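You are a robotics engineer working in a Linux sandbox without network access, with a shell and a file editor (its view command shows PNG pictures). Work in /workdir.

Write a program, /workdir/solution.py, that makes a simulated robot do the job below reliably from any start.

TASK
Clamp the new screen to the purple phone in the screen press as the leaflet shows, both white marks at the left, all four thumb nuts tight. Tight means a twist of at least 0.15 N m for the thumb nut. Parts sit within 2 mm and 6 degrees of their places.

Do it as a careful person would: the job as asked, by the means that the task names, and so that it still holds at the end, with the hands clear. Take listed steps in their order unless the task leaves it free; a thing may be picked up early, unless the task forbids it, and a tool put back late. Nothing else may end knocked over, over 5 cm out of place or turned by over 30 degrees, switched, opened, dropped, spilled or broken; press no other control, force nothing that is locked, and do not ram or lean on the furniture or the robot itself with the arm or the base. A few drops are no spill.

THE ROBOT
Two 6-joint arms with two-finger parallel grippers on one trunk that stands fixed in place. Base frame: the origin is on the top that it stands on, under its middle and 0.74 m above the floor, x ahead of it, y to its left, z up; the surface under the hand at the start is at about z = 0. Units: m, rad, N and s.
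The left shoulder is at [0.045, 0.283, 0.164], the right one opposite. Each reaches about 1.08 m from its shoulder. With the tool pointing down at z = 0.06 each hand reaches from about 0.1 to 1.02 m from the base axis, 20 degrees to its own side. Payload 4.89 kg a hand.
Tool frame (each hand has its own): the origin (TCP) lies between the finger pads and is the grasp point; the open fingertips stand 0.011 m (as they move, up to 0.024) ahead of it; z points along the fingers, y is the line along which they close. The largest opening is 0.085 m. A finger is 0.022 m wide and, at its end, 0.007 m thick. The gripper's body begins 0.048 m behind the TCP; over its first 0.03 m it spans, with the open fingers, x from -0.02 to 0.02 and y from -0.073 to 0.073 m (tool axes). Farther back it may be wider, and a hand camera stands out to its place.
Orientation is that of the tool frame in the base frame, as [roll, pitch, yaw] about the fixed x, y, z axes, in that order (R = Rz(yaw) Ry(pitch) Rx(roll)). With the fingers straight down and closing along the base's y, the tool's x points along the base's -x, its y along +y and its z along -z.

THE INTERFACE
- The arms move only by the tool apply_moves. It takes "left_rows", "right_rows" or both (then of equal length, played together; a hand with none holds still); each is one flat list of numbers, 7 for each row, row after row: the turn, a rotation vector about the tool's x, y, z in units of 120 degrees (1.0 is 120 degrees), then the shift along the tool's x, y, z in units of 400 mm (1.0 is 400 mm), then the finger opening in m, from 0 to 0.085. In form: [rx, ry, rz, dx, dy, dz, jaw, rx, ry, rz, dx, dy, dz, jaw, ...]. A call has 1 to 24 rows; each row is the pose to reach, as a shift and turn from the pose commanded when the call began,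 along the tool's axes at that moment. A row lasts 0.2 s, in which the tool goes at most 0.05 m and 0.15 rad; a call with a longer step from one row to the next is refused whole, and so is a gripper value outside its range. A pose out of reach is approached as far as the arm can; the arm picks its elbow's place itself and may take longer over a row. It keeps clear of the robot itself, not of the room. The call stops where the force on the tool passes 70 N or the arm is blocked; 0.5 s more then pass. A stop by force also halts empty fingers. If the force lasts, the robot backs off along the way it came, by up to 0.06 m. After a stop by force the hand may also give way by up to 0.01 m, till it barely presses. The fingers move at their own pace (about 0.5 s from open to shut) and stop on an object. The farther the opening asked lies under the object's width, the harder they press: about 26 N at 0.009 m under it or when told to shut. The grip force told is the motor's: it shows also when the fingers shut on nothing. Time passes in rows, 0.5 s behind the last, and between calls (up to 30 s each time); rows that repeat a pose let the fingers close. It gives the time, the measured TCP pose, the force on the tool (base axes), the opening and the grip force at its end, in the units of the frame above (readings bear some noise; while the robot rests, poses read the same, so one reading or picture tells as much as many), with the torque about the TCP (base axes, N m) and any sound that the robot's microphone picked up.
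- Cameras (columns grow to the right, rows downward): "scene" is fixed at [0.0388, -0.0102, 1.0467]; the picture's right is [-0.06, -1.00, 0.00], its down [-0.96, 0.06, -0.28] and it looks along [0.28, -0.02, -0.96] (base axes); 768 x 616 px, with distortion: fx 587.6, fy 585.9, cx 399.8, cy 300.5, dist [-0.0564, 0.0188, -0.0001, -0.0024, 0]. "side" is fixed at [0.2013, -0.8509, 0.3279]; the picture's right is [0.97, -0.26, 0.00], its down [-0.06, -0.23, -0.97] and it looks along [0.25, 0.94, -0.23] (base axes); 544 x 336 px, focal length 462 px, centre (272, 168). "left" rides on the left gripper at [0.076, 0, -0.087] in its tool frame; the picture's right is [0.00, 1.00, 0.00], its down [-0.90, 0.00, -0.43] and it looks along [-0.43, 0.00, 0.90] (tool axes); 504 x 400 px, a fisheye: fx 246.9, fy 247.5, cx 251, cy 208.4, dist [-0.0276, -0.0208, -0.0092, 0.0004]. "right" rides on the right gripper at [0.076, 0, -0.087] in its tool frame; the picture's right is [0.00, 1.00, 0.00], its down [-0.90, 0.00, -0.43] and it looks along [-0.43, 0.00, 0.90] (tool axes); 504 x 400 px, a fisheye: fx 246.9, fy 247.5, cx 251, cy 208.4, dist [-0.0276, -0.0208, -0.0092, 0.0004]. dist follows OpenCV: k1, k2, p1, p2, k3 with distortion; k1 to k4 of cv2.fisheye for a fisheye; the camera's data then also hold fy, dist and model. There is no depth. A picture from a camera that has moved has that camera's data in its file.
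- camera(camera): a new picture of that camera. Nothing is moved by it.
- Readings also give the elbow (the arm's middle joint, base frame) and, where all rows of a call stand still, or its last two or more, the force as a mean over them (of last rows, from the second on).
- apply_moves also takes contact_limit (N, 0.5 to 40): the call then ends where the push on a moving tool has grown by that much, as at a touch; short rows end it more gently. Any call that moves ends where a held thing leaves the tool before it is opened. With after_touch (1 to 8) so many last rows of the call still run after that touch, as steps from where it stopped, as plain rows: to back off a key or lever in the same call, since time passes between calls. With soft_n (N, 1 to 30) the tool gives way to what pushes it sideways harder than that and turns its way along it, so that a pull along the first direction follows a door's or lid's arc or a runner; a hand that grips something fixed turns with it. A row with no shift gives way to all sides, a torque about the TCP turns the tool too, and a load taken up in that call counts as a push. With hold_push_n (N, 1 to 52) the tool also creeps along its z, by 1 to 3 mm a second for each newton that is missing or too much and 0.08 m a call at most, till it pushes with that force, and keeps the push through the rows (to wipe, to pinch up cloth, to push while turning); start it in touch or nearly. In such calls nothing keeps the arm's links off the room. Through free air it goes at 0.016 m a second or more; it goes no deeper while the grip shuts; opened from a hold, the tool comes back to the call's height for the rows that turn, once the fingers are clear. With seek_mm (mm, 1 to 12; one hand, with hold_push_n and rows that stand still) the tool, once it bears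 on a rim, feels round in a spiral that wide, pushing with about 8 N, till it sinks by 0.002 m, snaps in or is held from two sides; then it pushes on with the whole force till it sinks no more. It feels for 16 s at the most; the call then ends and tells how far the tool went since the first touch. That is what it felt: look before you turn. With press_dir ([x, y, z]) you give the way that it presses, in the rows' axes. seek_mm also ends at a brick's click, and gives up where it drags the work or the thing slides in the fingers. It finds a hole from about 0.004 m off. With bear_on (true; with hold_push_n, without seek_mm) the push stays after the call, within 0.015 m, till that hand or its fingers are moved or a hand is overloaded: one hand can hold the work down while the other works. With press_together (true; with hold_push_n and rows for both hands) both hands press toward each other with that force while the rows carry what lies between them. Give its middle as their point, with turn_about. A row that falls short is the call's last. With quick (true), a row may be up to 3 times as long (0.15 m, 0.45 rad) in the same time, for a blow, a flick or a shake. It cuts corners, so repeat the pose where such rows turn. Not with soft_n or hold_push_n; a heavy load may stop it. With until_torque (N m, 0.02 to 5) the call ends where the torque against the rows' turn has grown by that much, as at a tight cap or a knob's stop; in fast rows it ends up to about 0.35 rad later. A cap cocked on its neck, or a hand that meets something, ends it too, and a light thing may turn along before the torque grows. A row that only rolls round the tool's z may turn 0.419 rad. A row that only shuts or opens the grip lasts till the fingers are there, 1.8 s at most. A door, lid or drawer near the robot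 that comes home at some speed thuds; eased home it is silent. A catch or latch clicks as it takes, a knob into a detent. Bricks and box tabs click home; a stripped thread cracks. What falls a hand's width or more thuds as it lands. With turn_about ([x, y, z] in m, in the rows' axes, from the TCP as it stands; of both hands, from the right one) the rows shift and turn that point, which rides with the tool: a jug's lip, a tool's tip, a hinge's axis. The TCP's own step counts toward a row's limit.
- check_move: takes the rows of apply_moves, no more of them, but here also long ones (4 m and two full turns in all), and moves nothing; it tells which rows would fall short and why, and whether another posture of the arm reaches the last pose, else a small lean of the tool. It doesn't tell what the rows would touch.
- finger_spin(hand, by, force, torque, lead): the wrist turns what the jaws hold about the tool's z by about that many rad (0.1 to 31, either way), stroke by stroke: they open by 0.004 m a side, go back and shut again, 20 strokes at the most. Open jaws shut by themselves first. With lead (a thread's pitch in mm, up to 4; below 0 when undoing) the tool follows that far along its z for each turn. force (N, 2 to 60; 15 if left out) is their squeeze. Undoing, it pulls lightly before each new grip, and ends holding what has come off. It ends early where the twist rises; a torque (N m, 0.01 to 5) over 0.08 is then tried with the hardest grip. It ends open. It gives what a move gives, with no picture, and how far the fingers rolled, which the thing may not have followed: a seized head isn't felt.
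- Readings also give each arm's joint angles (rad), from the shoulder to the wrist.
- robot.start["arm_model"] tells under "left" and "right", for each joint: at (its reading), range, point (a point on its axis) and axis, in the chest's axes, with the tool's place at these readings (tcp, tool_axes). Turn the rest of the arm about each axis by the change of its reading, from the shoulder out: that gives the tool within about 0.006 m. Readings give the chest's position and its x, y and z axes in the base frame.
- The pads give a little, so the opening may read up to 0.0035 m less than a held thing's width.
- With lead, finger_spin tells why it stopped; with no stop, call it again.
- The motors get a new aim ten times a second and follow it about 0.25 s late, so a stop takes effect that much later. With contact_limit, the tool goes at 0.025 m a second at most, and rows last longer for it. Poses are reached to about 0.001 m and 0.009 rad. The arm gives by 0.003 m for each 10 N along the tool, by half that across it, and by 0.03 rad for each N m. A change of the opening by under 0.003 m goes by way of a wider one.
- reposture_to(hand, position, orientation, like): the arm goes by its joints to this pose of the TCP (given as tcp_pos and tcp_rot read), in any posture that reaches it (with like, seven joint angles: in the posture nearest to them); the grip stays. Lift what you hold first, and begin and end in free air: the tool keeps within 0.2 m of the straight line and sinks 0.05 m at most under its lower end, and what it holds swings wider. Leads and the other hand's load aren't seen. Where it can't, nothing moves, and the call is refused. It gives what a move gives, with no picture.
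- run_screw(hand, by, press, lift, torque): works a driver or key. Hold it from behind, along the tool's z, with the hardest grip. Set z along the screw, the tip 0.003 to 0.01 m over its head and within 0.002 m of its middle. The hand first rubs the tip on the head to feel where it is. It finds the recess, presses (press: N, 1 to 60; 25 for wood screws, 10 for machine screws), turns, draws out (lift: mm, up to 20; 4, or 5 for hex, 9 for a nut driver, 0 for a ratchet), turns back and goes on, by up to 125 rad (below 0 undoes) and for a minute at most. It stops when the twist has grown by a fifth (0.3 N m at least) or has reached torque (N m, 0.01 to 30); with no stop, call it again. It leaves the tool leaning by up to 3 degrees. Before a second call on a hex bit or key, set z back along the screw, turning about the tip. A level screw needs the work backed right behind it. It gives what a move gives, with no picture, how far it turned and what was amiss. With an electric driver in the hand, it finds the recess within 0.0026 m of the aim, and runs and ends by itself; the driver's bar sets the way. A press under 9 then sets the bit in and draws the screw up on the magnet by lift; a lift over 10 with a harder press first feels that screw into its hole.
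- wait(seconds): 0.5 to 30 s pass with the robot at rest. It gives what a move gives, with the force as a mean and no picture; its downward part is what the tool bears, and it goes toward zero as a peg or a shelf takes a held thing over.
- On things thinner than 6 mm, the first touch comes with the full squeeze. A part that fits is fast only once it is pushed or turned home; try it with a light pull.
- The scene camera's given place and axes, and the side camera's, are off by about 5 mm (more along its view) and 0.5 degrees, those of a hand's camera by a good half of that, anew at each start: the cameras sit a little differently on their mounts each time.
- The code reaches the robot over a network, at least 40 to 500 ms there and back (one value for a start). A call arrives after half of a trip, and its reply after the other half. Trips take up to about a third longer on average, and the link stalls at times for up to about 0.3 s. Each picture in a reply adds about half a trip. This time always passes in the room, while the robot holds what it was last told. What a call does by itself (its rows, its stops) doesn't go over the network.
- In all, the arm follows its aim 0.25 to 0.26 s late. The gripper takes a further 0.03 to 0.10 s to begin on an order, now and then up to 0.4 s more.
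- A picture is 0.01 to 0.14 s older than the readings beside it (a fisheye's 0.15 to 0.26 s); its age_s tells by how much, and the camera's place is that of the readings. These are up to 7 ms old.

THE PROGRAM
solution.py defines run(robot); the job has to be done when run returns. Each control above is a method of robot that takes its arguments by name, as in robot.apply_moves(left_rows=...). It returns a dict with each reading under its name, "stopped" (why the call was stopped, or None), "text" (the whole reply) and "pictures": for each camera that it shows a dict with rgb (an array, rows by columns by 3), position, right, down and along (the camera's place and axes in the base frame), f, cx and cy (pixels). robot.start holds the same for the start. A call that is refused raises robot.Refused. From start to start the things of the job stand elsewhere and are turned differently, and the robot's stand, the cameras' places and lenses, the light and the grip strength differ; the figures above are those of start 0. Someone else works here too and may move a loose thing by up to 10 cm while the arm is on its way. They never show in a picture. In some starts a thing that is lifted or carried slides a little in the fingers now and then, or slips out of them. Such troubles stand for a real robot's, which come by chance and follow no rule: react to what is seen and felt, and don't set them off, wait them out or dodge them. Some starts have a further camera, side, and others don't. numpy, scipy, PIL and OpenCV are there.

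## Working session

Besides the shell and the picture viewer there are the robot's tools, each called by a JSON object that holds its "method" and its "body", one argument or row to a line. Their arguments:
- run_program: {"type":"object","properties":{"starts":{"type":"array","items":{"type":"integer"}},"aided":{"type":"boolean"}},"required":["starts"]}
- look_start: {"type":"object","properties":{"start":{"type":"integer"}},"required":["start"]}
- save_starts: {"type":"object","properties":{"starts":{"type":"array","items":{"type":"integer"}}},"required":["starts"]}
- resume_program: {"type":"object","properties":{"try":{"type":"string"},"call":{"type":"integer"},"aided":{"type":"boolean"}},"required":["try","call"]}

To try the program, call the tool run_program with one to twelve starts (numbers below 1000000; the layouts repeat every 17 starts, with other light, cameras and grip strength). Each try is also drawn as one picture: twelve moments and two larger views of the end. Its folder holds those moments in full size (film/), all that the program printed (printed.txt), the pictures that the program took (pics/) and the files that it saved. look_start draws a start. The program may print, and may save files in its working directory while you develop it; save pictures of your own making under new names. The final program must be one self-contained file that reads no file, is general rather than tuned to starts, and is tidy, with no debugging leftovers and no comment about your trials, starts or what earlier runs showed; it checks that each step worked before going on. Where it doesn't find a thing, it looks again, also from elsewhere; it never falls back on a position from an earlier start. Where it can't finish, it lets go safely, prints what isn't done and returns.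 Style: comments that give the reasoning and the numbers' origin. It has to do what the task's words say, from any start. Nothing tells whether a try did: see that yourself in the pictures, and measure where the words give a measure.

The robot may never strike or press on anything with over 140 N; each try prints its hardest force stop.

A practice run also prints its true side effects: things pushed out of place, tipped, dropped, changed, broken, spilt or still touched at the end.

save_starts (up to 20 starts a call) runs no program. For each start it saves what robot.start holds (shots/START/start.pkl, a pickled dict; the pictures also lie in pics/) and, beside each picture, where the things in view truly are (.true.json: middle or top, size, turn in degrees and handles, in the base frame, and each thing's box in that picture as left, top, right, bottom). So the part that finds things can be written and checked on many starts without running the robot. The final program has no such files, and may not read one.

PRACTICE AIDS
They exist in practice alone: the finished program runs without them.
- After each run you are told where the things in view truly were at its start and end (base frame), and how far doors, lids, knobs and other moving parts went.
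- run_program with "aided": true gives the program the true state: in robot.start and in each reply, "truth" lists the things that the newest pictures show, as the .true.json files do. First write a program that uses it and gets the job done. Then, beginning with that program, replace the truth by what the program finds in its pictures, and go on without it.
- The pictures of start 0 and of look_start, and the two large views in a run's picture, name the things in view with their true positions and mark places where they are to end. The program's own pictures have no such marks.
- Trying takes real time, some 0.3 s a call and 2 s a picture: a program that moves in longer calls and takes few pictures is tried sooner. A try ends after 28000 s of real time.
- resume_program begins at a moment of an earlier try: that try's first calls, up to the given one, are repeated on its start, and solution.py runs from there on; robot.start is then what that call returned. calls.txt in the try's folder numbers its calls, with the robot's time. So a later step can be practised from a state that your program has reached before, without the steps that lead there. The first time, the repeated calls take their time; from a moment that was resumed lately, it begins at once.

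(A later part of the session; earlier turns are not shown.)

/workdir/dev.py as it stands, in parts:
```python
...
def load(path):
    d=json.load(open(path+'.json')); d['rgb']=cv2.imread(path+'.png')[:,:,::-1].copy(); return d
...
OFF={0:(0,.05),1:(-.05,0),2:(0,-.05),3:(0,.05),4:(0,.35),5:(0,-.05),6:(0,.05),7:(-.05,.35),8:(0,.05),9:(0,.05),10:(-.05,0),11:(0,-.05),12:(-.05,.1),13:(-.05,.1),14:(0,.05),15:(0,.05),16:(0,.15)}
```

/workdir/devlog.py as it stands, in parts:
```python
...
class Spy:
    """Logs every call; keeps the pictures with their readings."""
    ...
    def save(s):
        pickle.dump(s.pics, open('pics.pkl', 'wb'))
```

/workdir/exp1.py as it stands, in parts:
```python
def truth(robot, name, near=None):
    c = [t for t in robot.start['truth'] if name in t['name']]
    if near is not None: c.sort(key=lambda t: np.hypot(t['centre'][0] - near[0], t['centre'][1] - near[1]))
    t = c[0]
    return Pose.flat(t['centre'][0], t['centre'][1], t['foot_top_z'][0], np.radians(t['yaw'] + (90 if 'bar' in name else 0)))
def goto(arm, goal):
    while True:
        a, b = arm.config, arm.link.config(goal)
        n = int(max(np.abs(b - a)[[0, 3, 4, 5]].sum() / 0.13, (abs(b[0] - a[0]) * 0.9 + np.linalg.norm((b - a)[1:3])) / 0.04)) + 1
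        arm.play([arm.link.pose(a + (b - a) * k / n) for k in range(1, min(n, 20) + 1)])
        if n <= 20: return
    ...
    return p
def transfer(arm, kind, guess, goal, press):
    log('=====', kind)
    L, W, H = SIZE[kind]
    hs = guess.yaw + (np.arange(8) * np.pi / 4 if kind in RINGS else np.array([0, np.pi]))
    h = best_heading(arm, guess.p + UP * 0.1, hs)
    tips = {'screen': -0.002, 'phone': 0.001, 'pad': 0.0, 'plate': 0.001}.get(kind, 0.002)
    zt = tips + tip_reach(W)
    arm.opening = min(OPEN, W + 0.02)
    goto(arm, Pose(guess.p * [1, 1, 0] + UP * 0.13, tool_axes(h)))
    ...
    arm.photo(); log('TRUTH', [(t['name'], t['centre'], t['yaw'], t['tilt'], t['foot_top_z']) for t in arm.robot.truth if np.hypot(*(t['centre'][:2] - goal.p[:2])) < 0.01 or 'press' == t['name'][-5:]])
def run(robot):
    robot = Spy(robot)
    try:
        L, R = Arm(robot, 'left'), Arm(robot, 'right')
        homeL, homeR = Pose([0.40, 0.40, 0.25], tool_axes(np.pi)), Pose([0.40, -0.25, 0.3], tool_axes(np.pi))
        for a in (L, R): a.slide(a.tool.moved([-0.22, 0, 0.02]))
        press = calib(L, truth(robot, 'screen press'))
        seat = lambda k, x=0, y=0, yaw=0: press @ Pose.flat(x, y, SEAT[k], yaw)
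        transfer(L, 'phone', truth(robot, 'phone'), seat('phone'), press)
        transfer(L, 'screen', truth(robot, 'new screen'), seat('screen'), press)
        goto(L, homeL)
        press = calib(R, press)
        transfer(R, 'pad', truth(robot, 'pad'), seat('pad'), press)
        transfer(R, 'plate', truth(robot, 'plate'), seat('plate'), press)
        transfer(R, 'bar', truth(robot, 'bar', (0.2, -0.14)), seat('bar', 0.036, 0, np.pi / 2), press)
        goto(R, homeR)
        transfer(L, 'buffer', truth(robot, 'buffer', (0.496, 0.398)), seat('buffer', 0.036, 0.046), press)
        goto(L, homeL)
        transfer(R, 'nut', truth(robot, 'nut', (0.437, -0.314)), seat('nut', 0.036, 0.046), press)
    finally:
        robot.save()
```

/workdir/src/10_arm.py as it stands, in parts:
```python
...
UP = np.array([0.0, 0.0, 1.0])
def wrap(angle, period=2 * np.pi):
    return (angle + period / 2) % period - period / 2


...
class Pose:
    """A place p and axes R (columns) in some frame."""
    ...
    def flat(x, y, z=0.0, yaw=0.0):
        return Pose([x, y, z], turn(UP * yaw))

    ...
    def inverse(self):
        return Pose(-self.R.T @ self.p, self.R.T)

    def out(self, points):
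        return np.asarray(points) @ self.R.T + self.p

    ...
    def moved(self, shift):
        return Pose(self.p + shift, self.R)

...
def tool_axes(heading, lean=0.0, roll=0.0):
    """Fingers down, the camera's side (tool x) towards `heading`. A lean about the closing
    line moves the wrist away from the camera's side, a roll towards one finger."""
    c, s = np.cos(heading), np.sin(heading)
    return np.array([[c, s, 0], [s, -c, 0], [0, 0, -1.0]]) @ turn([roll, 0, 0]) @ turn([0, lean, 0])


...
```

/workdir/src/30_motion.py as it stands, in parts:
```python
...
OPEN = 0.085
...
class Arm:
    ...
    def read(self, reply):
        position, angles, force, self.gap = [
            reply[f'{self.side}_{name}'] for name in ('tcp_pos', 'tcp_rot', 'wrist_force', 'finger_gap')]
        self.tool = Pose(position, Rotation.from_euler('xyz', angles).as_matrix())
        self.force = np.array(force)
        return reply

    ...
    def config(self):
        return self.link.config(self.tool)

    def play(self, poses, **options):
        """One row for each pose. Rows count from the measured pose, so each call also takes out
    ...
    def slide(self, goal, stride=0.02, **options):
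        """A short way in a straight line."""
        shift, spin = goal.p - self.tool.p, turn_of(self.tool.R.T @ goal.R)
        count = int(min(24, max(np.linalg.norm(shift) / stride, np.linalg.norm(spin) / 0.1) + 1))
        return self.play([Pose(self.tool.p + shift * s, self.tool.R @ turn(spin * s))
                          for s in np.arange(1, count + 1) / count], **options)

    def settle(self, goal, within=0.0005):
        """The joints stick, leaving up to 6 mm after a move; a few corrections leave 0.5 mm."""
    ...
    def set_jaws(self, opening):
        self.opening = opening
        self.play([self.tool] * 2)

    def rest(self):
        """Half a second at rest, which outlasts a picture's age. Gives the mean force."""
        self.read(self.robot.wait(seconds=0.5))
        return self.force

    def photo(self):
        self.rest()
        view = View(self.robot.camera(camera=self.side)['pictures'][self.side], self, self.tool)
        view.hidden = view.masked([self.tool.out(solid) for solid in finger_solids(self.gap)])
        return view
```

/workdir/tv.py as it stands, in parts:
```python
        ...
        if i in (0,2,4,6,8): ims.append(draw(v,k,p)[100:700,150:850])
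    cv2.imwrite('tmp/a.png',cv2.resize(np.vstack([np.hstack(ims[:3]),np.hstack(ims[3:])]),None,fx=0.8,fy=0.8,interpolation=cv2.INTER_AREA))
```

View /workdir/runs/009_start0/film.png

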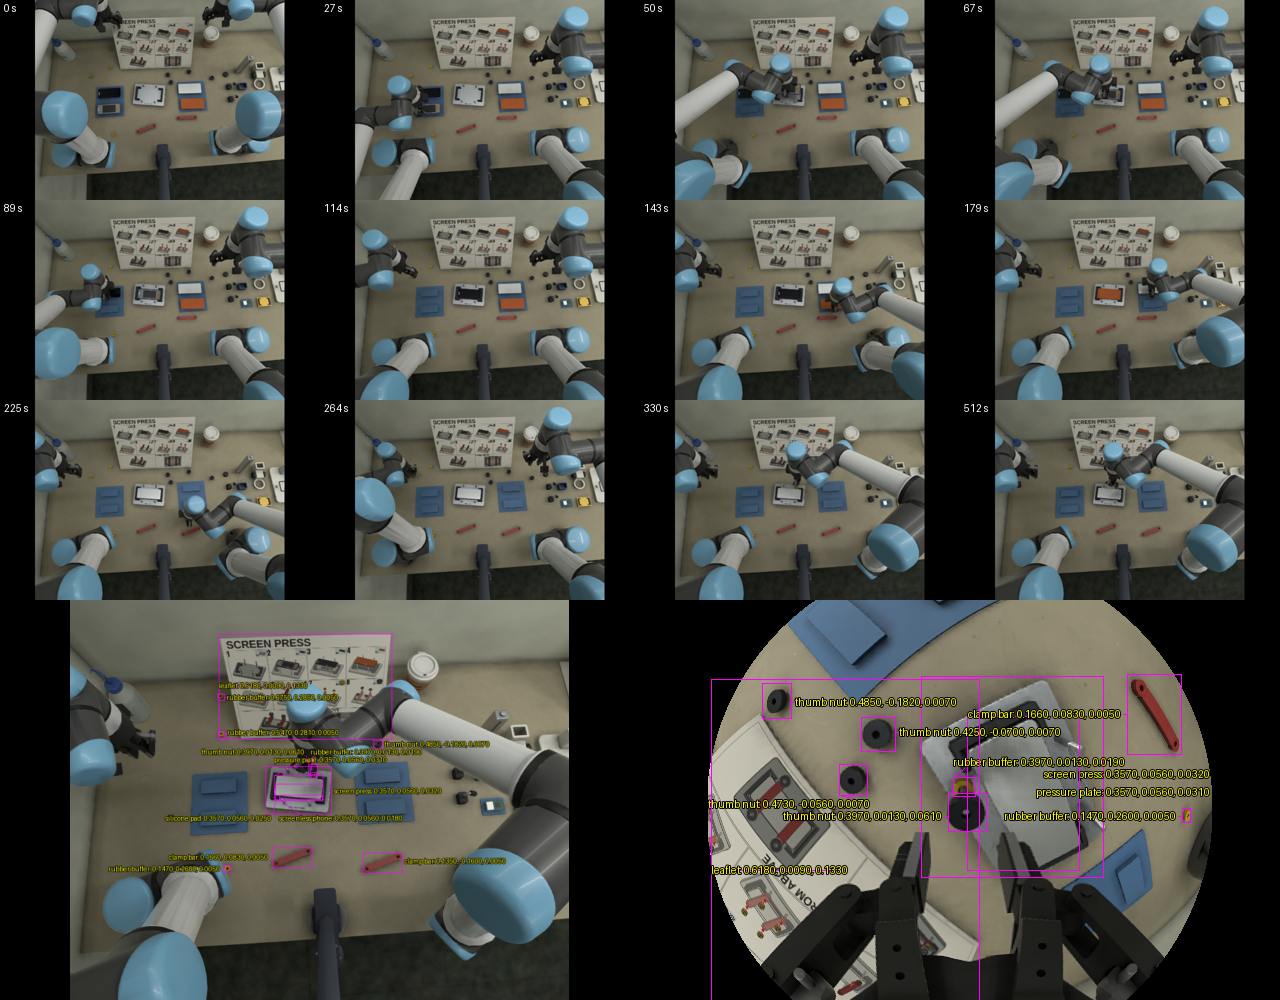

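```bash
cd /workdir; sed -e "s/{'contact_limit': /cl/; s/{'seconds': 0.5}//; s/apply //" runs/009_start0/log.txt | awk '/===== phone/,/===== screen/' | cut -c1-210
```

```text
===== phone
#12 t=24.1 l n=20  p=[336.1, 217.1, 126.6] r=[3.14, 0.0, 2.752] F=[-0.1, -0.2, 0.4] T=[0.01, -0.05, -0.04] gap=0.0802 0.1  {"left joints allow a turn about the tool's z of": [2.793, -3.142]}
#13 t=27.3 l n=13  p=[288.2, 283.5, 129.0] r=[3.138, 0.005, 1.574] F=[-1.0, 0.9, -0.3] T=[-0.01, 0.02, 0.02] gap=0.0802 0.0  {"left joints allow a turn about the tool's z of": [1.396, -4.538]}
#14 t=28.6 l n=4  p=[285.1, 285.2, 62.9] r=[-3.135, -0.005, 1.574] F=[0.3, -0.8, -0.3] T=[0.04, 0.01, -0.02] gap=0.0802 0.2  {"left joints allow a turn about the tool's z of": [1.396, -4.538]}
#15 t=29.4 l n=1  p=[288.2, 284.6, 61.3] r=[3.14, -0.005, 1.565] F=[-0.3, 0.8, 0.7] T=[-0.02, 0.0, 0.01] gap=0.0802 0.0  {"left joints allow a turn about the tool's z of": [1.396, -4.538]}
#16 t=30.4 wait l n=0  p=[288.1, 284.7, 61.3] r=[3.14, -0.005, 1.565] F=[-0.1, 0.7, -0.1] T=[0.0, 0.01, -0.02] gap=0.0802 0.0  
#17 camera left pic 3
PART [0.288  0.2849 0.012 ] -90.29224315552958 1.0
#18 t=31.4 l n=1  p=[288.4, 286.3, 46.9] r=[3.142, 0.004, 1.566] F=[-0.1, -0.3, -0.6] T=[-0.02, 0.02, -0.02] gap=0.0802 0.0  {"left joints allow a turn about the tool's z of": [1.396, -4.538]}
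#19 t=32.1 l n=1  p=[288.4, 285.1, 46.3] r=[3.14, 0.004, 1.566] F=[0.4, 0.2, 0.5] T=[0.0, -0.03, 0.01] gap=0.0802 0.1  {"left joints allow a turn about the tool's z of": [1.396, -4.538]}
#20 t=32.9 l n=1  p=[288.3, 284.5, 46.6] r=[3.14, -0.005, 1.567] F=[0.4, 0.0, -0.2] T=[0.01, -0.01, -0.03] gap=0.0802 0.1  {"left joints allow a turn about the tool's z of": [1.396, -4.538]}
#21 t=33.6 l n=1  p=[287.0, 285.4, 47.0] r=[-3.136, 0.002, 1.565] F=[-0.8, -0.1, 0.1] T=[0.01, -0.02, 0.05] gap=0.0802 0.0  {"left joints allow a turn about the tool's z of": [1.396, -4.538]}
#22 t=34.4 l n=1  p=[287.9, 284.9, 47.6] r=[-3.136, 0.0, 1.565] F=[-0.3, 0.5, -0.9] T=[-0.01, -0.01, 0.02] gap=0.0802 0.1  {"left joints allow a turn about the tool's z of": [1.396, -4.538]}
#23 t=35.1 l n=1  p=[288.7, 284.7, 47.5] r=[3.136, 0.002, 1.566] F=[1.0, -0.3, 0.6] T=[0.0, -0.01, 0.02] gap=0.0802 0.1  {"left joints allow a turn about the tool's z of": [1.396, -4.538]}
#24 t=36.4 l n=1 cl5} p=[288.4, 283.6, 34.5] r=[-3.137, 0.0, 1.566] F=[0.3, 0.4, 0.3] T=[-0.02, 0.02, 0.0] gap=0.0802 0.0  {"left joints allow a turn about the tool's z of": [1.396, -4.538]}
#25 t=37.1 l n=1  p=[287.5, 285.4, 31.3] r=[3.138, 0.002, 1.566] F=[-0.3, 0.6, -0.6] T=[0.0, -0.01, -0.01] gap=0.0802 0.0  {"left joints allow a turn about the tool's z of": [1.396, -4.538]}
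#26 t=37.9 l n=1  p=[287.6, 285.1, 32.2] r=[3.138, 0.0, 1.566] F=[-0.3, 0.1, 0.3] T=[-0.01, 0.02, 0.03] gap=0.0802 0.0  {"left joints allow a turn about the tool's z of": [1.396, -4.538]}
#27 t=38.6 l n=1  p=[287.8, 284.2, 32.2] r=[-3.136, 0.0, 1.566] F=[0.0, 0.0, 0.3] T=[0.01, 0.03, 0.01] gap=0.0802 0.1  {"left joints allow a turn about the tool's z of": [1.396, -4.538]}
#28 t=39.4 l n=1  p=[287.8, 285.3, 31.0] r=[-3.136, 0.0, 1.566] F=[0.1, 0.6, -0.4] T=[0.0, 0.0, -0.04] gap=0.0802 0.0  {"left joints allow a turn about the tool's z of": [1.396, -4.538]}
#29 t=40.2 l n=1  p=[288.8, 285.0, 32.2] r=[3.137, -0.009, 1.565] F=[0.6, -0.3, 0.6] T=[-0.01, -0.04, 0.01] gap=0.0802 0.1  {"left joints allow a turn about the tool's z of": [1.396, -4.538]}
#30 t=40.9 l n=1  p=[288.7, 284.9, 32.1] r=[3.138, 0.002, 1.566] F=[0.0, 0.0, -0.6] T=[0.0, -0.02, -0.02] gap=0.0802 0.1  {"left joints allow a turn about the tool's z of": [1.396, -4.538]}
#31 t=42.1 l n=2  p=[288.6, 284.9, 32.0] r=[3.14, 0.002, 1.566] F=[0.4, -0.1, 0.5] T=[-0.04, 0.03, 0.02] gap=0.0601 26.0  {"left joints allow a turn about the tool's z of": [1.396, -4.538]}
#32 t=43.1 wait l n=0  p=[288.5, 284.9, 32.0] r=[3.14, 0.002, 1.566] F=[0.8, -0.3, 0.2] T=[0.0, 0.05, 0.0] gap=0.0601 26.1  
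#33 t=44.2 wait l n=0  p=[288.5, 284.9, 32.0] r=[3.14, 0.002, 1.566] F=[-0.6, -0.2, -0.6] T=[0.0, -0.01, 0.02] gap=0.0601 25.4  
#34 camera left pic 4
GRIPPED [ 0.7406 -0.0952  0.5537] [ 9.2554 -3.5068 -0.8515] 1.0
#35 t=45.9 l n=5  p=[288.2, 285.7, 130.6] r=[3.14, 0.002, 1.566] F=[0.4, -0.4, -1.3] T=[0.03, 0.01, 0.03] gap=0.0601 25.7  {"left joints allow a turn about the tool's z of": [1.396, -4.538]}
#36 t=50.3 l n=19  p=[358.4, 56.7, 129.4] r=[3.138, 0.006, 1.431] F=[0.6, 0.9, -1.2] T=[-0.02, 0.01, 0.01] gap=0.0601 26.1  {"left joints allow a turn about the tool's z of": [1.92, -4.189]}
#37 t=51.6 l n=4  p=[357.8, 60.5, 60.1] r=[3.142, -0.002, 1.426] F=[0.6, 0.4, -1.0] T=[0.0, 0.03, -0.01] gap=0.0601 25.5  {"left joints allow a turn about the tool's z of": [1.92, -4.189]}
#38 t=52.4 l n=1  p=[356.4, 56.6, 59.9] r=[3.142, -0.002, 1.426] F=[0.0, -0.5, -0.7] T=[-0.03, -0.03, -0.01] gap=0.0601 25.6  {"left joints allow a turn about the tool's z of": [1.92, -4.189]}
#39 t=53.1 l n=1  p=[357.3, 57.8, 60.5] r=[3.141, 0.007, 1.435] F=[0.3, 1.0, -1.4] T=[0.01, 0.04, 0.04] gap=0.0601 25.5  {"left joints allow a turn about the tool's z of": [1.92, -4.189]}
#40 t=53.9 l n=1  p=[357.1, 56.8, 60.2] r=[3.141, -0.002, 1.426] F=[0.7, -0.4, -1.7] T=[0.01, 0.0, 0.0] gap=0.0601 25.4  {"left joints allow a turn about the tool's z of": [1.92, -4.189]}
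#41 t=54.6 l n=1  p=[357.2, 56.9, 60.3] r=[3.141, -0.002, 1.426] F=[-0.8, -0.1, -0.9] T=[0.0, 0.01, 0.02] gap=0.0601 25.7  {"left joints allow a turn about the tool's z of": [1.92, -4.189]}
#42 t=55.4 l n=1  p=[358.5, 57.7, 60.6] r=[3.142, 0.007, 1.434] F=[0.7, -0.5, -1.1] T=[-0.03, -0.02, 0.03] gap=0.0601 25.9  {"left joints allow a turn about the tool's z of": [1.92, -4.189]}
#43 t=56.5 wait l n=0  p=[358.4, 57.7, 60.1] r=[3.142, 0.007, 1.434] F=[-0.3, -0.4, -0.8] T=[0.0, 0.03, -0.03] gap=0.0601 26.0  
#44 camera left pic 5
HELD [-0.0294  0.7549 -0.6063] [-4.2768  9.4658  0.8744] 1.0 [ 0.2534  0.1272  0.3927 12.7397  6.5005  3.2227]
PRESS [ 0.1539 -0.6451 -0.0001] 0.01735865442697187 0.8050847457627118
#45 t=58.0 l n=4 cl4} p=[357.3, 57.6, 54.5] r=[3.133, 0.005, 1.426] F=[-0.2, -0.9, -1.7] T=[0.0, -0.01, 0.04] gap=0.0601 25.4  {"left joints allow a turn about the tool's z of": [1.92, -4.189]}
#46 t=59.4 l n=4 cl4} p=[356.6, 57.4, 48.1] r=[-3.139, 0.0, 1.426] F=[0.2, -0.7, -0.6] T=[-0.05, 0.05, 0.01] gap=0.0601 26.0  {"left joints allow a turn about the tool's z of": [1.92, -4.189]}
#47 t=60.7 l n=4 cl4} p=[357.4, 57.5, 41.4] r=[-3.14, -0.004, 1.435] F=[-0.5, 1.0, -0.4] T=[-0.02, 0.01, 0.01] gap=0.0601 25.6  {"left joints allow a turn about the tool's z of": [1.92, -4.014]}
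#48 t=62.0 l n=4 cl4} p=[357.1, 57.4, 39.8] r=[3.133, 0.005, 1.435] F=[-0.5, 1.5, -0.7] T=[0.02, -0.01, 0.01] gap=0.0601 25.7 stopped in row 4 (left hand): the force on the tool changed by as much as was asked;
#49 t=63.1 wait l n=0  p=[357.3, 57.3, 39.5] r=[3.133, 0.004, 1.429] F=[0.2, 3.3, -0.6] T=[0.0, -0.03, 0.12] gap=0.0601 25.6  
FOOT [-0.0149 -0.35    5.497 ] z 0.01949698078097627
#50 t=64.1 wait l n=0  p=[357.2, 57.3, 39.5] r=[3.133, 0.004, 1.429] F=[0.9, 3.5, -0.2] T=[0.0, -0.03, 0.1] gap=0.0601 25.7  
#51 camera left pic 6
#52 t=65.4 l n=2  p=[357.2, 57.2, 39.5] r=[3.133, 0.004, 1.429] F=[-0.7, 0.5, 0.7] T=[-0.02, -0.06, 0.01] gap=0.0727 0.0  {"left joints allow a turn about the tool's z of": [1.92, -4.189]}
#53 t=67.0 l n=5  p=[356.1, 58.3, 131.1] r=[3.133, 0.005, 1.429] F=[0.0, 0.2, 0.2] T=[0.05, 0.01, 0.0] gap=0.0727 0.0  {"left joints allow a turn about the tool's z of": [1.92, -4.189]}
#54 t=68.0 wait l n=0  p=[356.1, 58.3, 130.8] r=[3.133, 0.004, 1.429] F=[-0.5, -0.2, -0.1] T=[0.03, -0.02, -0.02] gap=0.0727 0.1  
#55 camera left pic 7
TRUTH [('screen press', [0.357, 0.058, 0.032], -98.0, 0, [0.0, 0.064]), ('screenless phone', [0.357, 0.057, 0.018], -98.0, 0, [0.014, 0.022])]
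===== screen
```

```bash
cd /workdir; cl() { sed -e "s/{'contact_limit': /cl/; s/{'seconds': 0.5}//; s/apply //; s/{\"[a-z]* joints allow.*//; s/stopped in row \([0-9]*\).*/STOP\1/" $1; }; cl runs/009_start0/log.txt | awk '/===== nut/,0' | tail -32 | cut -c1-220; echo; cl runs/009_start0/log.txt | awk '/===== screen/,/===== bar/' | grep -A2 'STOP' | cut -c1-200; cl runs/009_start0/log.txt | grep -B1 -A1 'camera' | grep -B2 -A1 GRIPPED | grep gap | cut -c1-200; ls runs/009_start0/pics | wc -l
```

```text
GRIPPED [1.1392 0.268  0.034 ] [ 2.2607 -0.4209  0.    ] 0.574468085106383
#287 t=325.8 r n=6  p=[436.8, -312.8, 130.8] r=[3.136, 0.002, 2.81] F=[-0.5, -0.1, 0.2] T=[-0.02, -0.01, 0.02] gap=0.0249 25.5  
#288 t=330.4 r n=20  p=[406.5, 0.1, 128.0] r=[3.138, 0.0, -1.801] F=[0.0, -0.9, 0.3] T=[-0.01, -0.01, 0.03] gap=0.0249 25.9  
#289 t=331.2 r n=1  p=[397.5, 16.5, 131.0] r=[3.136, 0.004, -1.714] F=[0.6, -0.1, 0.3] T=[0.0, -0.01, 0.0] gap=0.0249 25.8  
#290 t=332.1 r n=2  p=[395.6, 16.1, 94.9] r=[3.136, 0.004, -1.716] F=[-0.3, -0.1, -0.8] T=[0.01, 0.03, 0.04] gap=0.0249 26.1  
#291 t=332.9 r n=1  p=[396.9, 15.8, 94.7] r=[3.135, 0.003, -1.716] F=[0.3, -0.5, 0.4] T=[0.01, 0.01, -0.02] gap=0.0249 26.3  
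#292 t=333.9 wait r n=0  p=[396.9, 15.8, 94.7] r=[3.136, 0.004, -1.716] F=[0.0, 0.2, -0.6] T=[0.0, -0.01, 0.03] gap=0.0249 25.8  
#293 camera right pic 38
HELD [-1.0206  0.9606  0.0184] [ 1.1603 -0.396  -0.0045] 0.4583333333333333 [ 0.7857  0.3153  0.8777 19.0488 17.4859  0.01  ]
PRESS [0.2116 0.1651 0.0001] -0.05180008678240375 0.8953488372093024
#294 t=335.6 r n=4 cl4} p=[397.4, 14.3, 89.5] r=[3.137, -0.005, -1.724] F=[0.4, -0.3, -0.4] T=[0.04, 0.01, -0.02] gap=0.0249 26.0 STOP4
#295 t=336.6 wait r n=0  p=[397.4, 14.4, 89.5] r=[3.137, -0.005, -1.724] F=[-0.1, 0.1, 0.1] T=[0.0, 0.0, 0.02] gap=0.0249 26.5  
FOOT [ 0.3929 -1.8569  7.1054] z 0.06310534229564177
#296 t=337.7 wait r n=0  p=[397.4, 14.4, 89.5] r=[3.137, -0.005, -1.724] F=[0.3, -0.8, -0.3] T=[-0.03, 0.02, -0.04] gap=0.0249 26.6  
#297 camera right pic 39
#298 t=386.0 finge r n=0 {'hand': 'right', 'by': 15, 'force': 15, 'torque': 0.2, 'lead': 1.0} p=[397.8, 14.1, 86.9] r=[-3.136, -0.004, 2.126] F=[0.5, -0.4, -0.3] T=[0.02, -0.04, -0.01] gap=0.0374 0.2  {'fingers rolled': 
   TEXT fingers rolled: 14.992 | strokes: 6
#299 t=387.1 wait r n=0  p=[397.7, 14.1, 86.9] r=[-3.136, -0.004, 2.126] F=[-0.7, 0.2, -0.2] T=[-0.01, -0.01, 0.01] gap=0.0374 0.1  
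#300 camera right pic 40
#301 t=444.6 finge r n=0 {'hand': 'right', 'by': 15, 'force': 15, 'torque': 0.2, 'lead': 1.0} p=[397.1, 13.5, 83.9] r=[3.133, -0.016, 2.829] F=[0.7, 0.2, 0.1] T=[0.01, -0.03, -0.01] gap=0.0374 0.0  {'fingers rolled': 14.
   TEXT fingers rolled: 14.992 | strokes: 6
#302 t=445.7 wait r n=0  p=[397.1, 13.5, 83.9] r=[3.133, -0.016, 2.829] F=[-0.6, 0.2, -0.7] T=[0.03, 0.01, -0.05] gap=0.0374 0.2  
#303 camera right pic 41
#304 t=508.0 finge r n=0 {'hand': 'right', 'by': 15, 'force': 15, 'torque': 0.2, 'lead': 1.0} p=[396.8, 13.3, 81.8] r=[3.126, -0.009, -2.245] F=[-0.2, 0.3, -0.9] T=[-0.02, 0.01, -0.02] gap=0.0369 0.1 the twist at the wri
   TEXT fingers rolled: 11.24 | strokes: 8 | stopped: the twist at the wrist rose to the torque asked for
#305 t=509.1 wait r n=0  p=[396.8, 13.3, 81.7] r=[3.126, -0.009, -2.245] F=[0.3, -0.2, 0.3] T=[0.01, 0.01, 0.0] gap=0.0369 0.0  
#306 camera right pic 42
#307 t=510.2 r n=2  p=[396.8, 13.3, 81.8] r=[3.126, -0.009, -2.245] F=[-0.6, 0.0, 0.6] T=[0.0, -0.05, 0.0] gap=0.0369 0.1  
#308 t=511.3 r n=3  p=[398.9, 11.8, 129.2] r=[3.126, -0.009, -2.245] F=[0.4, -0.6, 0.5] T=[-0.01, 0.0, 0.0] gap=0.0369 0.1  
#309 t=512.4 wait r n=0  p=[399.0, 11.9, 128.9] r=[3.126, -0.009, -2.245] F=[-0.6, -0.7, -0.2] T=[0.01, 0.02, 0.01] gap=0.0369 0.1  
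#310 camera right pic 43
TRUTH [('screen press', [0.357, 0.056, 0.032], -99.0, 0, [0.0, 0.064]), ('rubber buffer', [0.397, 0.013, 0.019], -144.0, 0, [0.014, 0.024]), ('thumb nut', [0.397, 0.013, 0.061], 74.0, 0, [0.054, 0.068])]

#86 t=102.8 l n=4 cl4} p=[356.4, 58.0, 42.3] r=[-3.136, 0.0, 1.428] F=[-0.3, 0.2, 1.7] T=[0.0, -0.05, 0.01] gap=0.0558 25.7 STOP4
#87 t=103.9 wait l n=0  p=[356.4, 58.0, 42.3] r=[-3.136, 0.0, 1.428] F=[-0.3, 0.0, 0.6] T=[0.02, -0.05, 0.02] gap=0.0558 25.3  
FOOT [-0.2431  0.4227  2.3984] z 0.024398348970491413
--
#130 t=159.9 r n=4 cl4} p=[357.0, 57.3, 48.1] r=[3.14, 0.0, -1.728] F=[0.0, 0.1, 1.0] T=[-0.04, -0.01, -0.03] gap=0.0596 25.1 STOP4
#131 t=161.0 wait r n=0  p=[357.0, 57.3, 48.1] r=[3.14, 0.0, -1.728] F=[0.5, 0.3, -0.7] T=[0.02, 0.02, -0.01] gap=0.0596 26.1  
FOOT [-0.2308 -0.6429  5.1002] z 0.029100209902754526
--
#168 t=199.3 r n=4 cl4} p=[356.4, 58.7, 47.3] r=[-3.138, -0.002, -1.712] F=[0.9, 0.4, -1.3] T=[0.04, -0.02, 0.02] gap=0.0591 25.9 STOP3
#169 t=200.3 wait r n=0  p=[356.7, 58.6, 47.2] r=[-3.138, -0.002, -1.717] F=[1.6, -0.1, 1.4] T=[-0.01, 0.01, 0.13] gap=0.0591 26.3  
FOOT [-0.6255  0.3938 -1.2001] z 0.026799888413961543
#33 t=44.2 wait l n=0  p=[288.5, 284.9, 32.0] r=[3.14, 0.002, 1.566] F=[-0.6, -0.2, -0.6] T=[0.0, -0.01, 0.02] gap=0.0601 25.4  
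#75 t=88.5 wait l n=0  p=[381.9, 284.2, 29.9] r=[-3.141, 0.0, 1.567] F=[0.8, 0.5, -0.5] T=[-0.01, 0.0, -0.01] gap=0.0558 26.0  
#117 t=145.5 wait r n=0  p=[287.8, -181.3, 31.0] r=[3.14, 0.0, -1.629] F=[-0.2, 0.2, -0.2] T=[0.01, -0.01, 0.03] gap=0.0596 25.7  
#158 t=186.9 wait r n=0  p=[377.2, -174.1, 32.4] r=[-3.14, -0.001, -1.608] F=[-0.2, 0.3, 2.1] T=[-0.17, -0.02, -0.09] gap=0.0591 25.8  
#196 t=224.8 wait r n=0  p=[211.5, -143.2, 26.6] r=[3.136, 0.0, -1.585] F=[0.6, -0.5, 0.4] T=[-0.03, 0.0, -0.01] gap=0.0001 21.1  
#238 t=271.1 wait l n=0  p=[496.7, 398.0, 27.0] r=[3.141, -0.002, -2.95] F=[-0.2, -0.3, 0.8] T=[0.03, -0.01, -0.01] gap=0.0179 25.7  
#285 t=323.9 wait r n=0  p=[437.6, -313.6, 26.4] r=[3.136, 0.002, 2.81] F=[-1.4, -0.9, 0.1] T=[0.02, -0.03, -0.02] gap=0.0249 25.4  
96
```

```bash
cd /workdir; cat > pm.py <<'EOF'
# usage: pm.py run cols scale idx...   (montage of a run's pictures, cropped when 'c' is appended to the scale)
import sys, pickle, cv2, numpy as np
P=pickle.load(open(f'runs/{sys.argv[1]}/pics.pkl','rb')); cols=int(sys.argv[2]); crop=sys.argv[3].endswith('c'); sc=float(sys.argv[3].rstrip('c')); ims=[]
for i in sys.argv[4:]:
    im=np.ascontiguousarray(P[int(i)][3]['rgb'][:,:,::-1])
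    if crop and im.shape[0]==400: im=im[150:370,130:374]
    elif im.shape[0]!=400: im=cv2.resize(im,(504,400),interpolation=cv2.INTER_AREA)
    im=cv2.resize(im,None,fx=sc,fy=sc,interpolation=cv2.INTER_CUBIC); cv2.putText(im,f'{i} #{P[int(i)][0]}',(3,14),0,0.5,(0,255,255),1); ims.append(im)
while len(ims)%cols: ims.append(ims[0]*0)
cv2.imwrite('tmp/a.png',np.vstack([np.hstack(ims[k:k+cols]) for k in range(0,len(ims),cols)]))
EOF
grep 'camera\|=====' runs/009_start0/log.txt | awk '{printf "%s ", $NF}'; python pm.py 009_start0 4 1.5c 5 10 11 24 31 32 33 36 37 38 39 42
```

```text
0 1 2 phone 3 4 5 6 7 screen 8 9 10 11 12 13 14 15 pad 16 17 18 19 20 plate 21 22 23 24 25 bar 26 27 28 29 30 buffer 31 32 33 34 35 nut 36 37 38 39 40 41 42 43 
```

View /workdir/tmp/a.png

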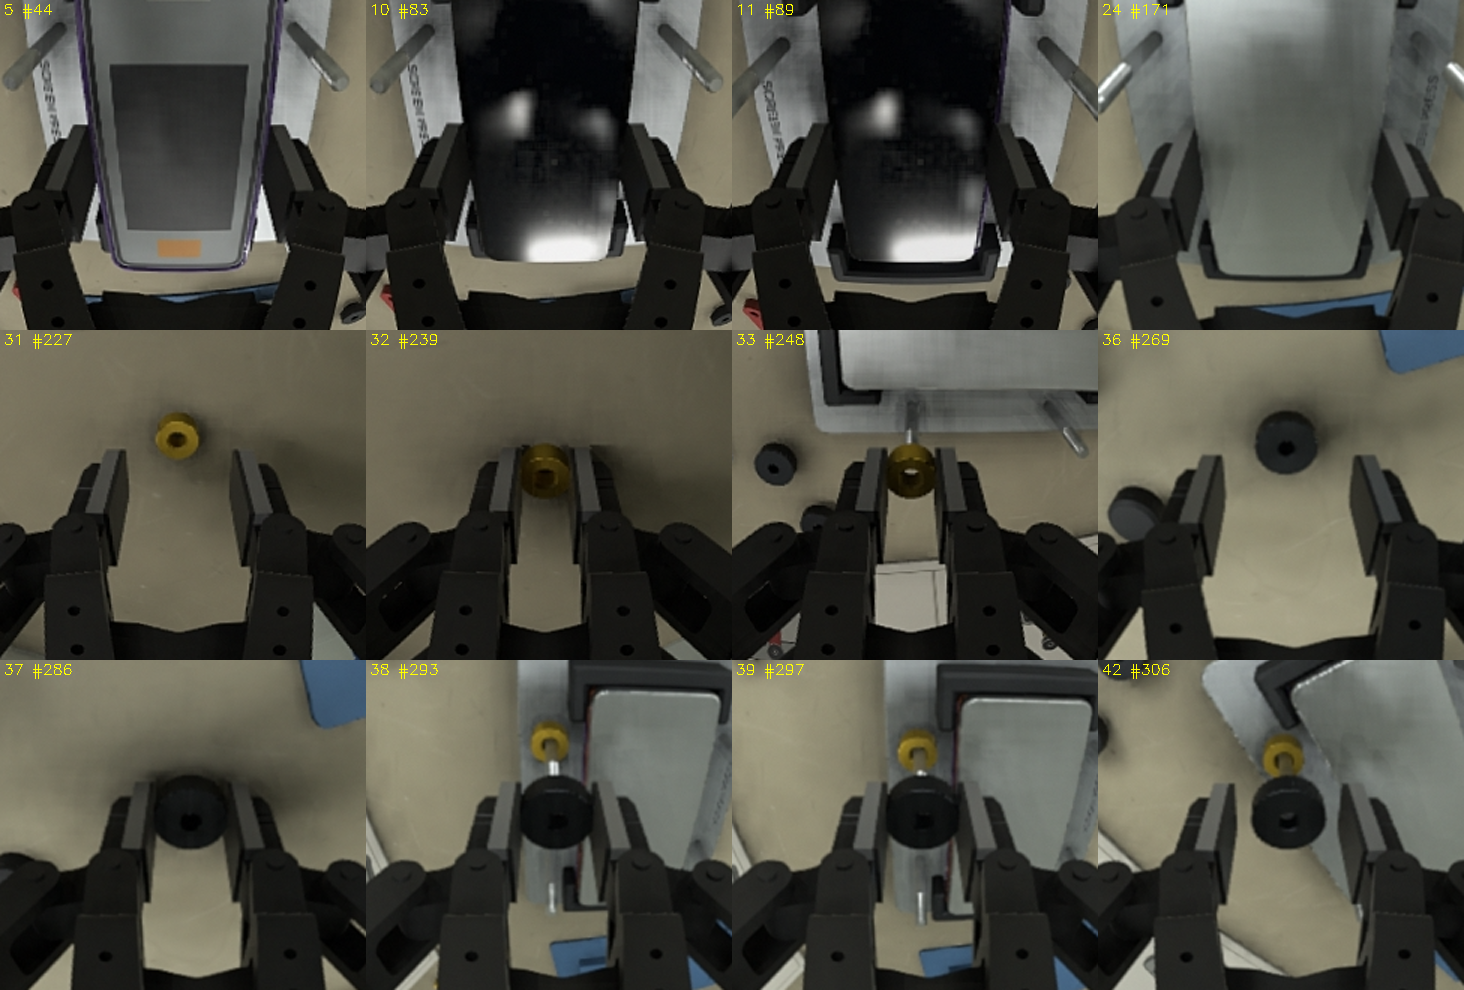

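```bash
cd /workdir; python - <<'EOF'
import json,glob,numpy as np
from dev import OFF
for L in range(17):
    T={}
    for s in (L,L+17,L+34):
        for f in glob.glob(f'shots/{s}/pics/*.true.json'):
            for t in json.load(open(f))['things']:
                T[(t['name'],round(t['centre'][0],2),round(t['centre'][1],2))]=t
    o=OFF[L]; out=[]
    for n in ('screen press','leaflet','clamp bar','rubber buffer','thumb nut'):
        out.append(n.split()[-1][:3]+' '+' '.join(f"({t['centre'][0]-o[0]:.2f},{t['centre'][1]-o[1]:.2f}"+(f",{t['yaw']:.0f})" if n[0] in 'sl' else ')') for k,t in T.items() if k[0]==n))
    print(L,o,' '.join(out))
EOF
python - <<'EOF'
s=open('/workdir/exp1.py').read()
s=s[:s.index('def transfer')]+'''
def run(robot):
    robot = Spy(robot)
    L, R = Arm(robot, 'left'), Arm(robot, 'right')
    for a in (L, R): a.slide(a.tool.moved([-0.15, 0, 0.02]))
    L.slide(L.tool.moved([0, 0.1, 0.1]))
    press = truth(robot, 'screen press')
    by = wrap(-np.pi / 2 - press.yaw)
    a = R
    opts = [press @ Pose([sx * 0.0635, 0, 0.017 + 0.0135], tool_axes(h)) for sx in (1, -1) for h in (0, np.pi)]
    def swing(g, s, dz=0): return (press @ Pose.flat(0, 0, dz, by * s) @ press.inverse()) @ g
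    g = min(opts, key=lambda g: max(abs(a.link.config(swing(g, s))[5]) for s in np.linspace(0, 1, 20)))
    goto(a, g.moved(UP * 0.1)); a.settle(g.moved(UP * 0.03), 0.001); a.slide(g, contact_limit=5); a.rest()
    a.set_jaws(0); a.rest(); a.slide(a.tool.moved(UP * 0.008), 0.002); a.rest(); a.slide(a.tool.moved(UP * 0.012), 0.002); a.photo(); robot.camera(camera='scene')
    a.play([swing(g, s, 0.02) for s in np.linspace(0, 0.5, 17)[1:]]); a.play([swing(g, s, 0.02) for s in np.linspace(0.5, 1, 17)[1:]]); a.photo()
    a.slide(swing(g, 1), 0.003); a.rest(); a.set_jaws(OPEN); a.slide(a.tool.moved(UP * 0.1)); a.photo()
    robot.save()
'''
open('/workdir/exp2.py','w').write(s)
EOF
cat src/00_head.py src/05_parts.py src/10_arm.py src/20_vision.py src/30_motion.py devlog.py exp2.py > solution.py
```

```text
0 (0, 0.05) pre (0.36,0.01,-98) lea (0.62,-0.04,-92) bar (0.17,0.03) (0.21,-0.19) buf (0.15,0.21) (0.50,0.35) (0.55,0.23) (0.68,0.23) nut (0.47,-0.11) (0.42,-0.12) (0.48,-0.23) (0.44,-0.36)
1 (-0.05, 0) pre (0.38,0.01,-87) lea (0.63,0.04,-90) bar (0.17,0.10) (0.14,-0.04) buf (0.48,0.14) (0.49,0.04) (0.47,0.20) (0.20,0.02) nut (0.48,-0.07) (0.42,-0.13) (0.46,-0.23) (0.49,-0.14)
2 (0, -0.05) pre (0.37,0.01,-70) lea (0.65,-0.04,-90) bar (0.16,0.07) (0.06,-0.11) buf (0.22,0.23) (0.52,0.15) (0.49,0.35) (0.50,-0.11) nut (0.49,-0.03) (0.51,-0.15) (0.51,-0.22) (0.53,-0.33) (0.51,-0.21)
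3 (0, 0.05) pre (0.36,0.03,-90) lea  bar (0.27,0.36) (0.14,0.14) buf (0.51,0.10) (0.49,0.27) (0.23,0.09) (0.47,0.13) nut (0.35,-0.10) (0.44,-0.10) (0.54,-0.28) (0.49,-0.18)
4 (0, 0.35) pre (0.42,0.01,170) lea  bar (0.21,-0.05) (0.22,-0.17) buf (0.16,0.17) (0.11,0.25) (0.29,0.14) (0.37,-0.12) nut (0.50,-0.12) (0.50,-0.17) (0.48,-0.23) (0.39,-0.41)
5 (0, -0.05) pre (0.32,0.00,-100) lea  bar (0.10,0.09) (0.18,-0.10) buf (0.44,0.41) (0.45,0.25) (0.55,0.36) (0.34,0.14) nut (0.45,-0.08) (0.47,-0.12) (0.48,-0.25) (0.51,-0.32)
6 (0, 0.05) pre (0.39,0.05,91) lea  bar (0.18,-0.07) (0.28,0.03) buf (0.46,0.27) (0.37,-0.09) (0.21,0.07) (0.26,0.12) nut (0.49,-0.02) (0.42,-0.09) (0.51,-0.12) (0.32,-0.38)
7 (-0.05, 0.35) pre (0.36,0.03,-73) lea  bar (0.45,-0.10) (0.18,-0.09) buf (0.21,0.33) (0.25,0.37) (0.38,0.38) (0.17,0.19) nut (0.48,0.04) (0.49,-0.15) (0.59,-0.23) (0.46,-0.22)
8 (0, 0.05) pre (0.36,0.01,74) lea  bar (0.15,-0.04) (0.23,-0.12) buf (0.54,0.27) (0.49,0.26) (0.17,0.15) (0.22,0.08) nut (0.48,0.01) (0.45,-0.14) (0.47,-0.23) (0.50,-0.33) (0.49,-0.33)
9 (0, 0.05) pre (0.32,0.04,-79) lea  bar (0.11,-0.12) (0.25,-0.11) buf (0.33,0.35) (0.26,0.35) (0.47,-0.06) (0.18,-0.02) nut (0.45,0.04) (0.47,-0.11) (0.50,-0.25) (0.54,-0.31)
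10 (-0.05, 0) pre (0.36,0.00,-90) lea  bar (0.22,-0.06) (0.51,0.04) buf (0.41,0.34) (0.46,0.25) (0.51,0.23) (0.46,0.06) nut (0.48,-0.09) (0.48,-0.14) (0.51,-0.22) (0.47,-0.38) (0.51,-0.21)
11 (0, -0.05) pre (0.36,0.00,-90) lea (0.61,0.06,-89) bar (0.14,0.20) (0.36,-0.13) buf (0.52,0.36) (0.46,0.19) (0.24,0.35) (0.23,0.09) nut (0.47,-0.00) (0.48,-0.05) (0.46,-0.18) (0.47,-0.26)
12 (-0.05, 0.1) pre (0.34,0.04,-92) lea (0.64,0.00,-90) bar (0.31,0.36) (0.17,0.07) buf (0.46,0.13) (0.44,-0.07) (0.51,0.00) (0.44,0.20) nut (0.50,0.04) (0.49,-0.05) (0.48,-0.15) (0.47,-0.32)
13 (-0.05, 0.1) pre (0.37,-0.01,-97) lea  bar (0.15,0.02) (0.18,-0.09) buf (0.10,0.11) (0.36,0.38) (0.48,0.08) (0.53,0.30) nut (0.49,-0.08) (0.50,-0.24) (0.57,-0.28) (0.51,-0.35)
14 (0, 0.05) pre (0.32,0.02,-105) lea (0.63,0.03,-91) bar (0.16,0.17) (0.12,-0.07) buf (0.41,0.15) (0.14,0.28) (0.16,0.08) (0.47,0.10) nut (0.47,-0.03) (0.42,-0.11) (0.48,-0.11) (0.48,-0.24)
15 (0, 0.05) pre (0.37,-0.02,-92) lea  bar (0.19,-0.06) (0.12,0.12) buf (0.26,0.12) (0.46,0.04) (0.51,0.04) (0.32,0.36) nut (0.51,-0.11) (0.47,-0.19) (0.52,-0.28) (0.47,-0.25)
16 (0, 0.15) pre (0.35,0.03,-89) lea  bar (0.15,0.10) (0.13,-0.14) buf (0.44,0.39) (0.45,-0.02) (0.20,-0.08) (0.48,0.34) nut (0.46,-0.12) (0.31,-0.11) (0.52,-0.20) (0.49,-0.24)
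```

{"method": "run_program", "body": {
  "starts": [6,8,23],
  "aided": true
}}

```text
start 6: the program ran to its end; ended at 53 s after 26 calls; force stops 0; side effects: none; picture: runs/010_start6/film.png
truly, at the start (base frame, m): screen press middle [0.385, 0.097, 0.032], turned 91.0 degrees; screenless phone middle [0.288, 0.285, 0.016], turned -90.0 degrees; new screen middle [0.382, 0.285, 0.013], turned -90.0 degrees; silicone pad middle [0.291, -0.186, 0.014], turned -93.0 degrees; pressure plate middle [0.382, -0.185, 0.016], turned -90.0 degrees; clamp bar middle [0.185, -0.017, 0.005], turned 72.0 degrees; clamp bar middle [0.281, 0.076, 0.005], turned -167.0 degrees; rubber buffer middle [0.461, 0.323, 0.005], turned -161.0 degrees; rubber buffer middle [0.374, -0.036, 0.005], turned 121.0 degrees; rubber buffer middle [0.214, 0.115, 0.005], turned -178.0 degrees; rubber buffer middle [0.262, 0.173, 0.005], turned -17.0 degrees; thumb nut middle [0.49, 0.029, 0.007], turned 50.0 degrees; thumb nut middle [0.422, -0.037, 0.007], turned -29.0 degrees; thumb nut middle [0.508, -0.069, 0.007], turned -136.0 degrees; thumb nut middle [0.319, -0.325, 0.007], turned -89.0 degrees; lid middle [0.671, -0.32, 0.116], turned -94.0 degrees
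truly, at the end (base frame, m): screen press middle [0.385, 0.097, 0.032], turned -90.0 degrees; screenless phone middle [0.288, 0.285, 0.016], turned -90.0 degrees; new screen middle [0.382, 0.285, 0.013], turned -90.0 degrees; silicone pad middle [0.291, -0.186, 0.014], turned -93.0 degrees; pressure plate middle [0.382, -0.185, 0.016], turned -90.0 degrees; clamp bar middle [0.185, -0.017, 0.005], turned 72.0 degrees; clamp bar middle [0.276, 0.073, 0.005], turned -164.0 degrees; rubber buffer middle [0.461, 0.323, 0.005], turned -161.0 degrees; rubber buffer middle [0.374, -0.036, 0.005], turned 121.0 degrees; rubber buffer middle [0.214, 0.115, 0.005], turned -178.0 degrees; rubber buffer middle [0.262, 0.173, 0.005], turned -17.0 degrees; thumb nut middle [0.49, 0.029, 0.007], turned 50.0 degrees; thumb nut middle [0.422, -0.037, 0.007], turned -29.0 degrees; thumb nut middle [0.508, -0.069, 0.007], turned -136.0 degrees; thumb nut middle [0.319, -0.325, 0.007], turned -89.0 degrees; leaflet middle [0.644, 0.043, 0.133], turned -90.0 degrees

start 8: the program ran to its end; ended at 44 s after 28 calls; force stops 0; side effects: none; picture: runs/010_start8/film.png
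truly, at the start (base frame, m): screen press middle [0.361, 0.061, 0.032], turned 74.0 degrees; screenless phone middle [0.291, 0.289, 0.016], turned -86.0 degrees; new screen middle [0.382, 0.285, 0.013], turned -90.0 degrees; silicone pad middle [0.29, -0.19, 0.014], turned -94.0 degrees; pressure plate middle [0.382, -0.185, 0.016], turned -90.0 degrees; clamp bar middle [0.153, 0.012, 0.005], turned 27.0 degrees; clamp bar middle [0.225, -0.071, 0.005], turned 180.0 degrees; rubber buffer middle [0.542, 0.316, 0.005], turned -137.0 degrees; rubber buffer middle [0.488, 0.313, 0.005], turned -70.0 degrees; rubber buffer middle [0.165, 0.199, 0.005], turned -8.0 degrees; rubber buffer middle [0.217, 0.126, 0.005], turned -128.0 degrees; thumb nut middle [0.482, 0.059, 0.007], turned -167.0 degrees; thumb nut middle [0.452, -0.086, 0.007], turned 129.0 degrees; thumb nut middle [0.469, -0.178, 0.007], turned -135.0 degrees; thumb nut middle [0.496, -0.277, 0.007], turned -163.0 degrees; lid middle [0.672, -0.32, 0.116], turned -94.0 degrees
truly, at the end (base frame, m): screen press middle [0.361, 0.062, 0.032], turned -90.0 degrees; screenless phone middle [0.291, 0.289, 0.016], turned -86.0 degrees; new screen middle [0.382, 0.285, 0.013], turned -90.0 degrees; silicone pad middle [0.29, -0.19, 0.014], turned -94.0 degrees; pressure plate middle [0.382, -0.185, 0.016], turned -90.0 degrees; clamp bar middle [0.153, 0.012, 0.005], turned 27.0 degrees; clamp bar middle [0.225, -0.071, 0.005], turned 180.0 degrees; rubber buffer middle [0.542, 0.316, 0.005], turned -137.0 degrees; rubber buffer middle [0.488, 0.313, 0.005], turned -70.0 degrees; rubber buffer middle [0.165, 0.199, 0.005], turned -8.0 degrees; rubber buffer middle [0.217, 0.126, 0.005], turned -128.0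 degrees; thumb nut middle [0.482, 0.059, 0.007], turned -167.0 degrees; thumb nut middle [0.452, -0.086, 0.007], turned 129.0 degrees; thumb nut middle [0.469, -0.178, 0.007], turned -135.0 degrees; thumb nut middle [0.496, -0.277, 0.007], turned -163.0 degrees; leaflet middle [0.641, 0.05, 0.133], turned -90.0 degrees

start 23: the program ran to its end; ended at 42 s after 28 calls; force stops 0; side effects: none; picture: runs/010_start23/film.png
truly, at the start (base frame, m): screen press middle [0.385, 0.097, 0.032], turned 91.0 degrees; screenless phone middle [0.288, 0.285, 0.016], turned -90.0 degrees; new screen middle [0.382, 0.285, 0.013], turned -90.0 degrees; silicone pad middle [0.291, -0.186, 0.014], turned -93.0 degrees; pressure plate middle [0.382, -0.185, 0.016], turned -90.0 degrees; clamp bar middle [0.185, -0.017, 0.005], turned 72.0 degrees; clamp bar middle [0.281, 0.076, 0.005], turned -167.0 degrees; rubber buffer middle [0.461, 0.323, 0.005], turned -161.0 degrees; rubber buffer middle [0.374, -0.036, 0.005], turned 121.0 degrees; rubber buffer middle [0.214, 0.115, 0.005], turned -178.0 degrees; rubber buffer middle [0.262, 0.173, 0.005], turned -17.0 degrees; thumb nut middle [0.49, 0.029, 0.007], turned 50.0 degrees; thumb nut middle [0.422, -0.037, 0.007], turned -29.0 degrees; thumb nut middle [0.508, -0.069, 0.007], turned -136.0 degrees; thumb nut middle [0.319, -0.325, 0.007], turned -89.0 degrees; lid middle [0.671, -0.32, 0.116], turned -94.0 degrees
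truly, at the end (base frame, m): screen press middle [0.385, 0.096, 0.032], turned -90.0 degrees; screenless phone middle [0.288, 0.285, 0.016], turned -90.0 degrees; new screen middle [0.382, 0.285, 0.013], turned -90.0 degrees; silicone pad middle [0.291, -0.186, 0.014], turned -93.0 degrees; pressure plate middle [0.382, -0.185, 0.016], turned -90.0 degrees; clamp bar middle [0.185, -0.017, 0.005], turned 72.0 degrees; clamp bar middle [0.275, 0.073, 0.005], turned -163.0 degrees; rubber buffer middle [0.461, 0.323, 0.005], turned -161.0 degrees; rubber buffer middle [0.374, -0.036, 0.005], turned 121.0 degrees; rubber buffer middle [0.214, 0.115, 0.005], turned -178.0 degrees; rubber buffer middle [0.262, 0.173, 0.005], turned -17.0 degrees; thumb nut middle [0.49, 0.029, 0.007], turned 50.0 degrees; thumb nut middle [0.422, -0.037, 0.007], turned -29.0 degrees; thumb nut middle [0.508, -0.069, 0.007], turned -136.0 degrees; thumb nut middle [0.319, -0.325, 0.007], turned -89.0 degrees; leaflet middle [0.644, 0.043, 0.133], turned -90.0 degrees
```

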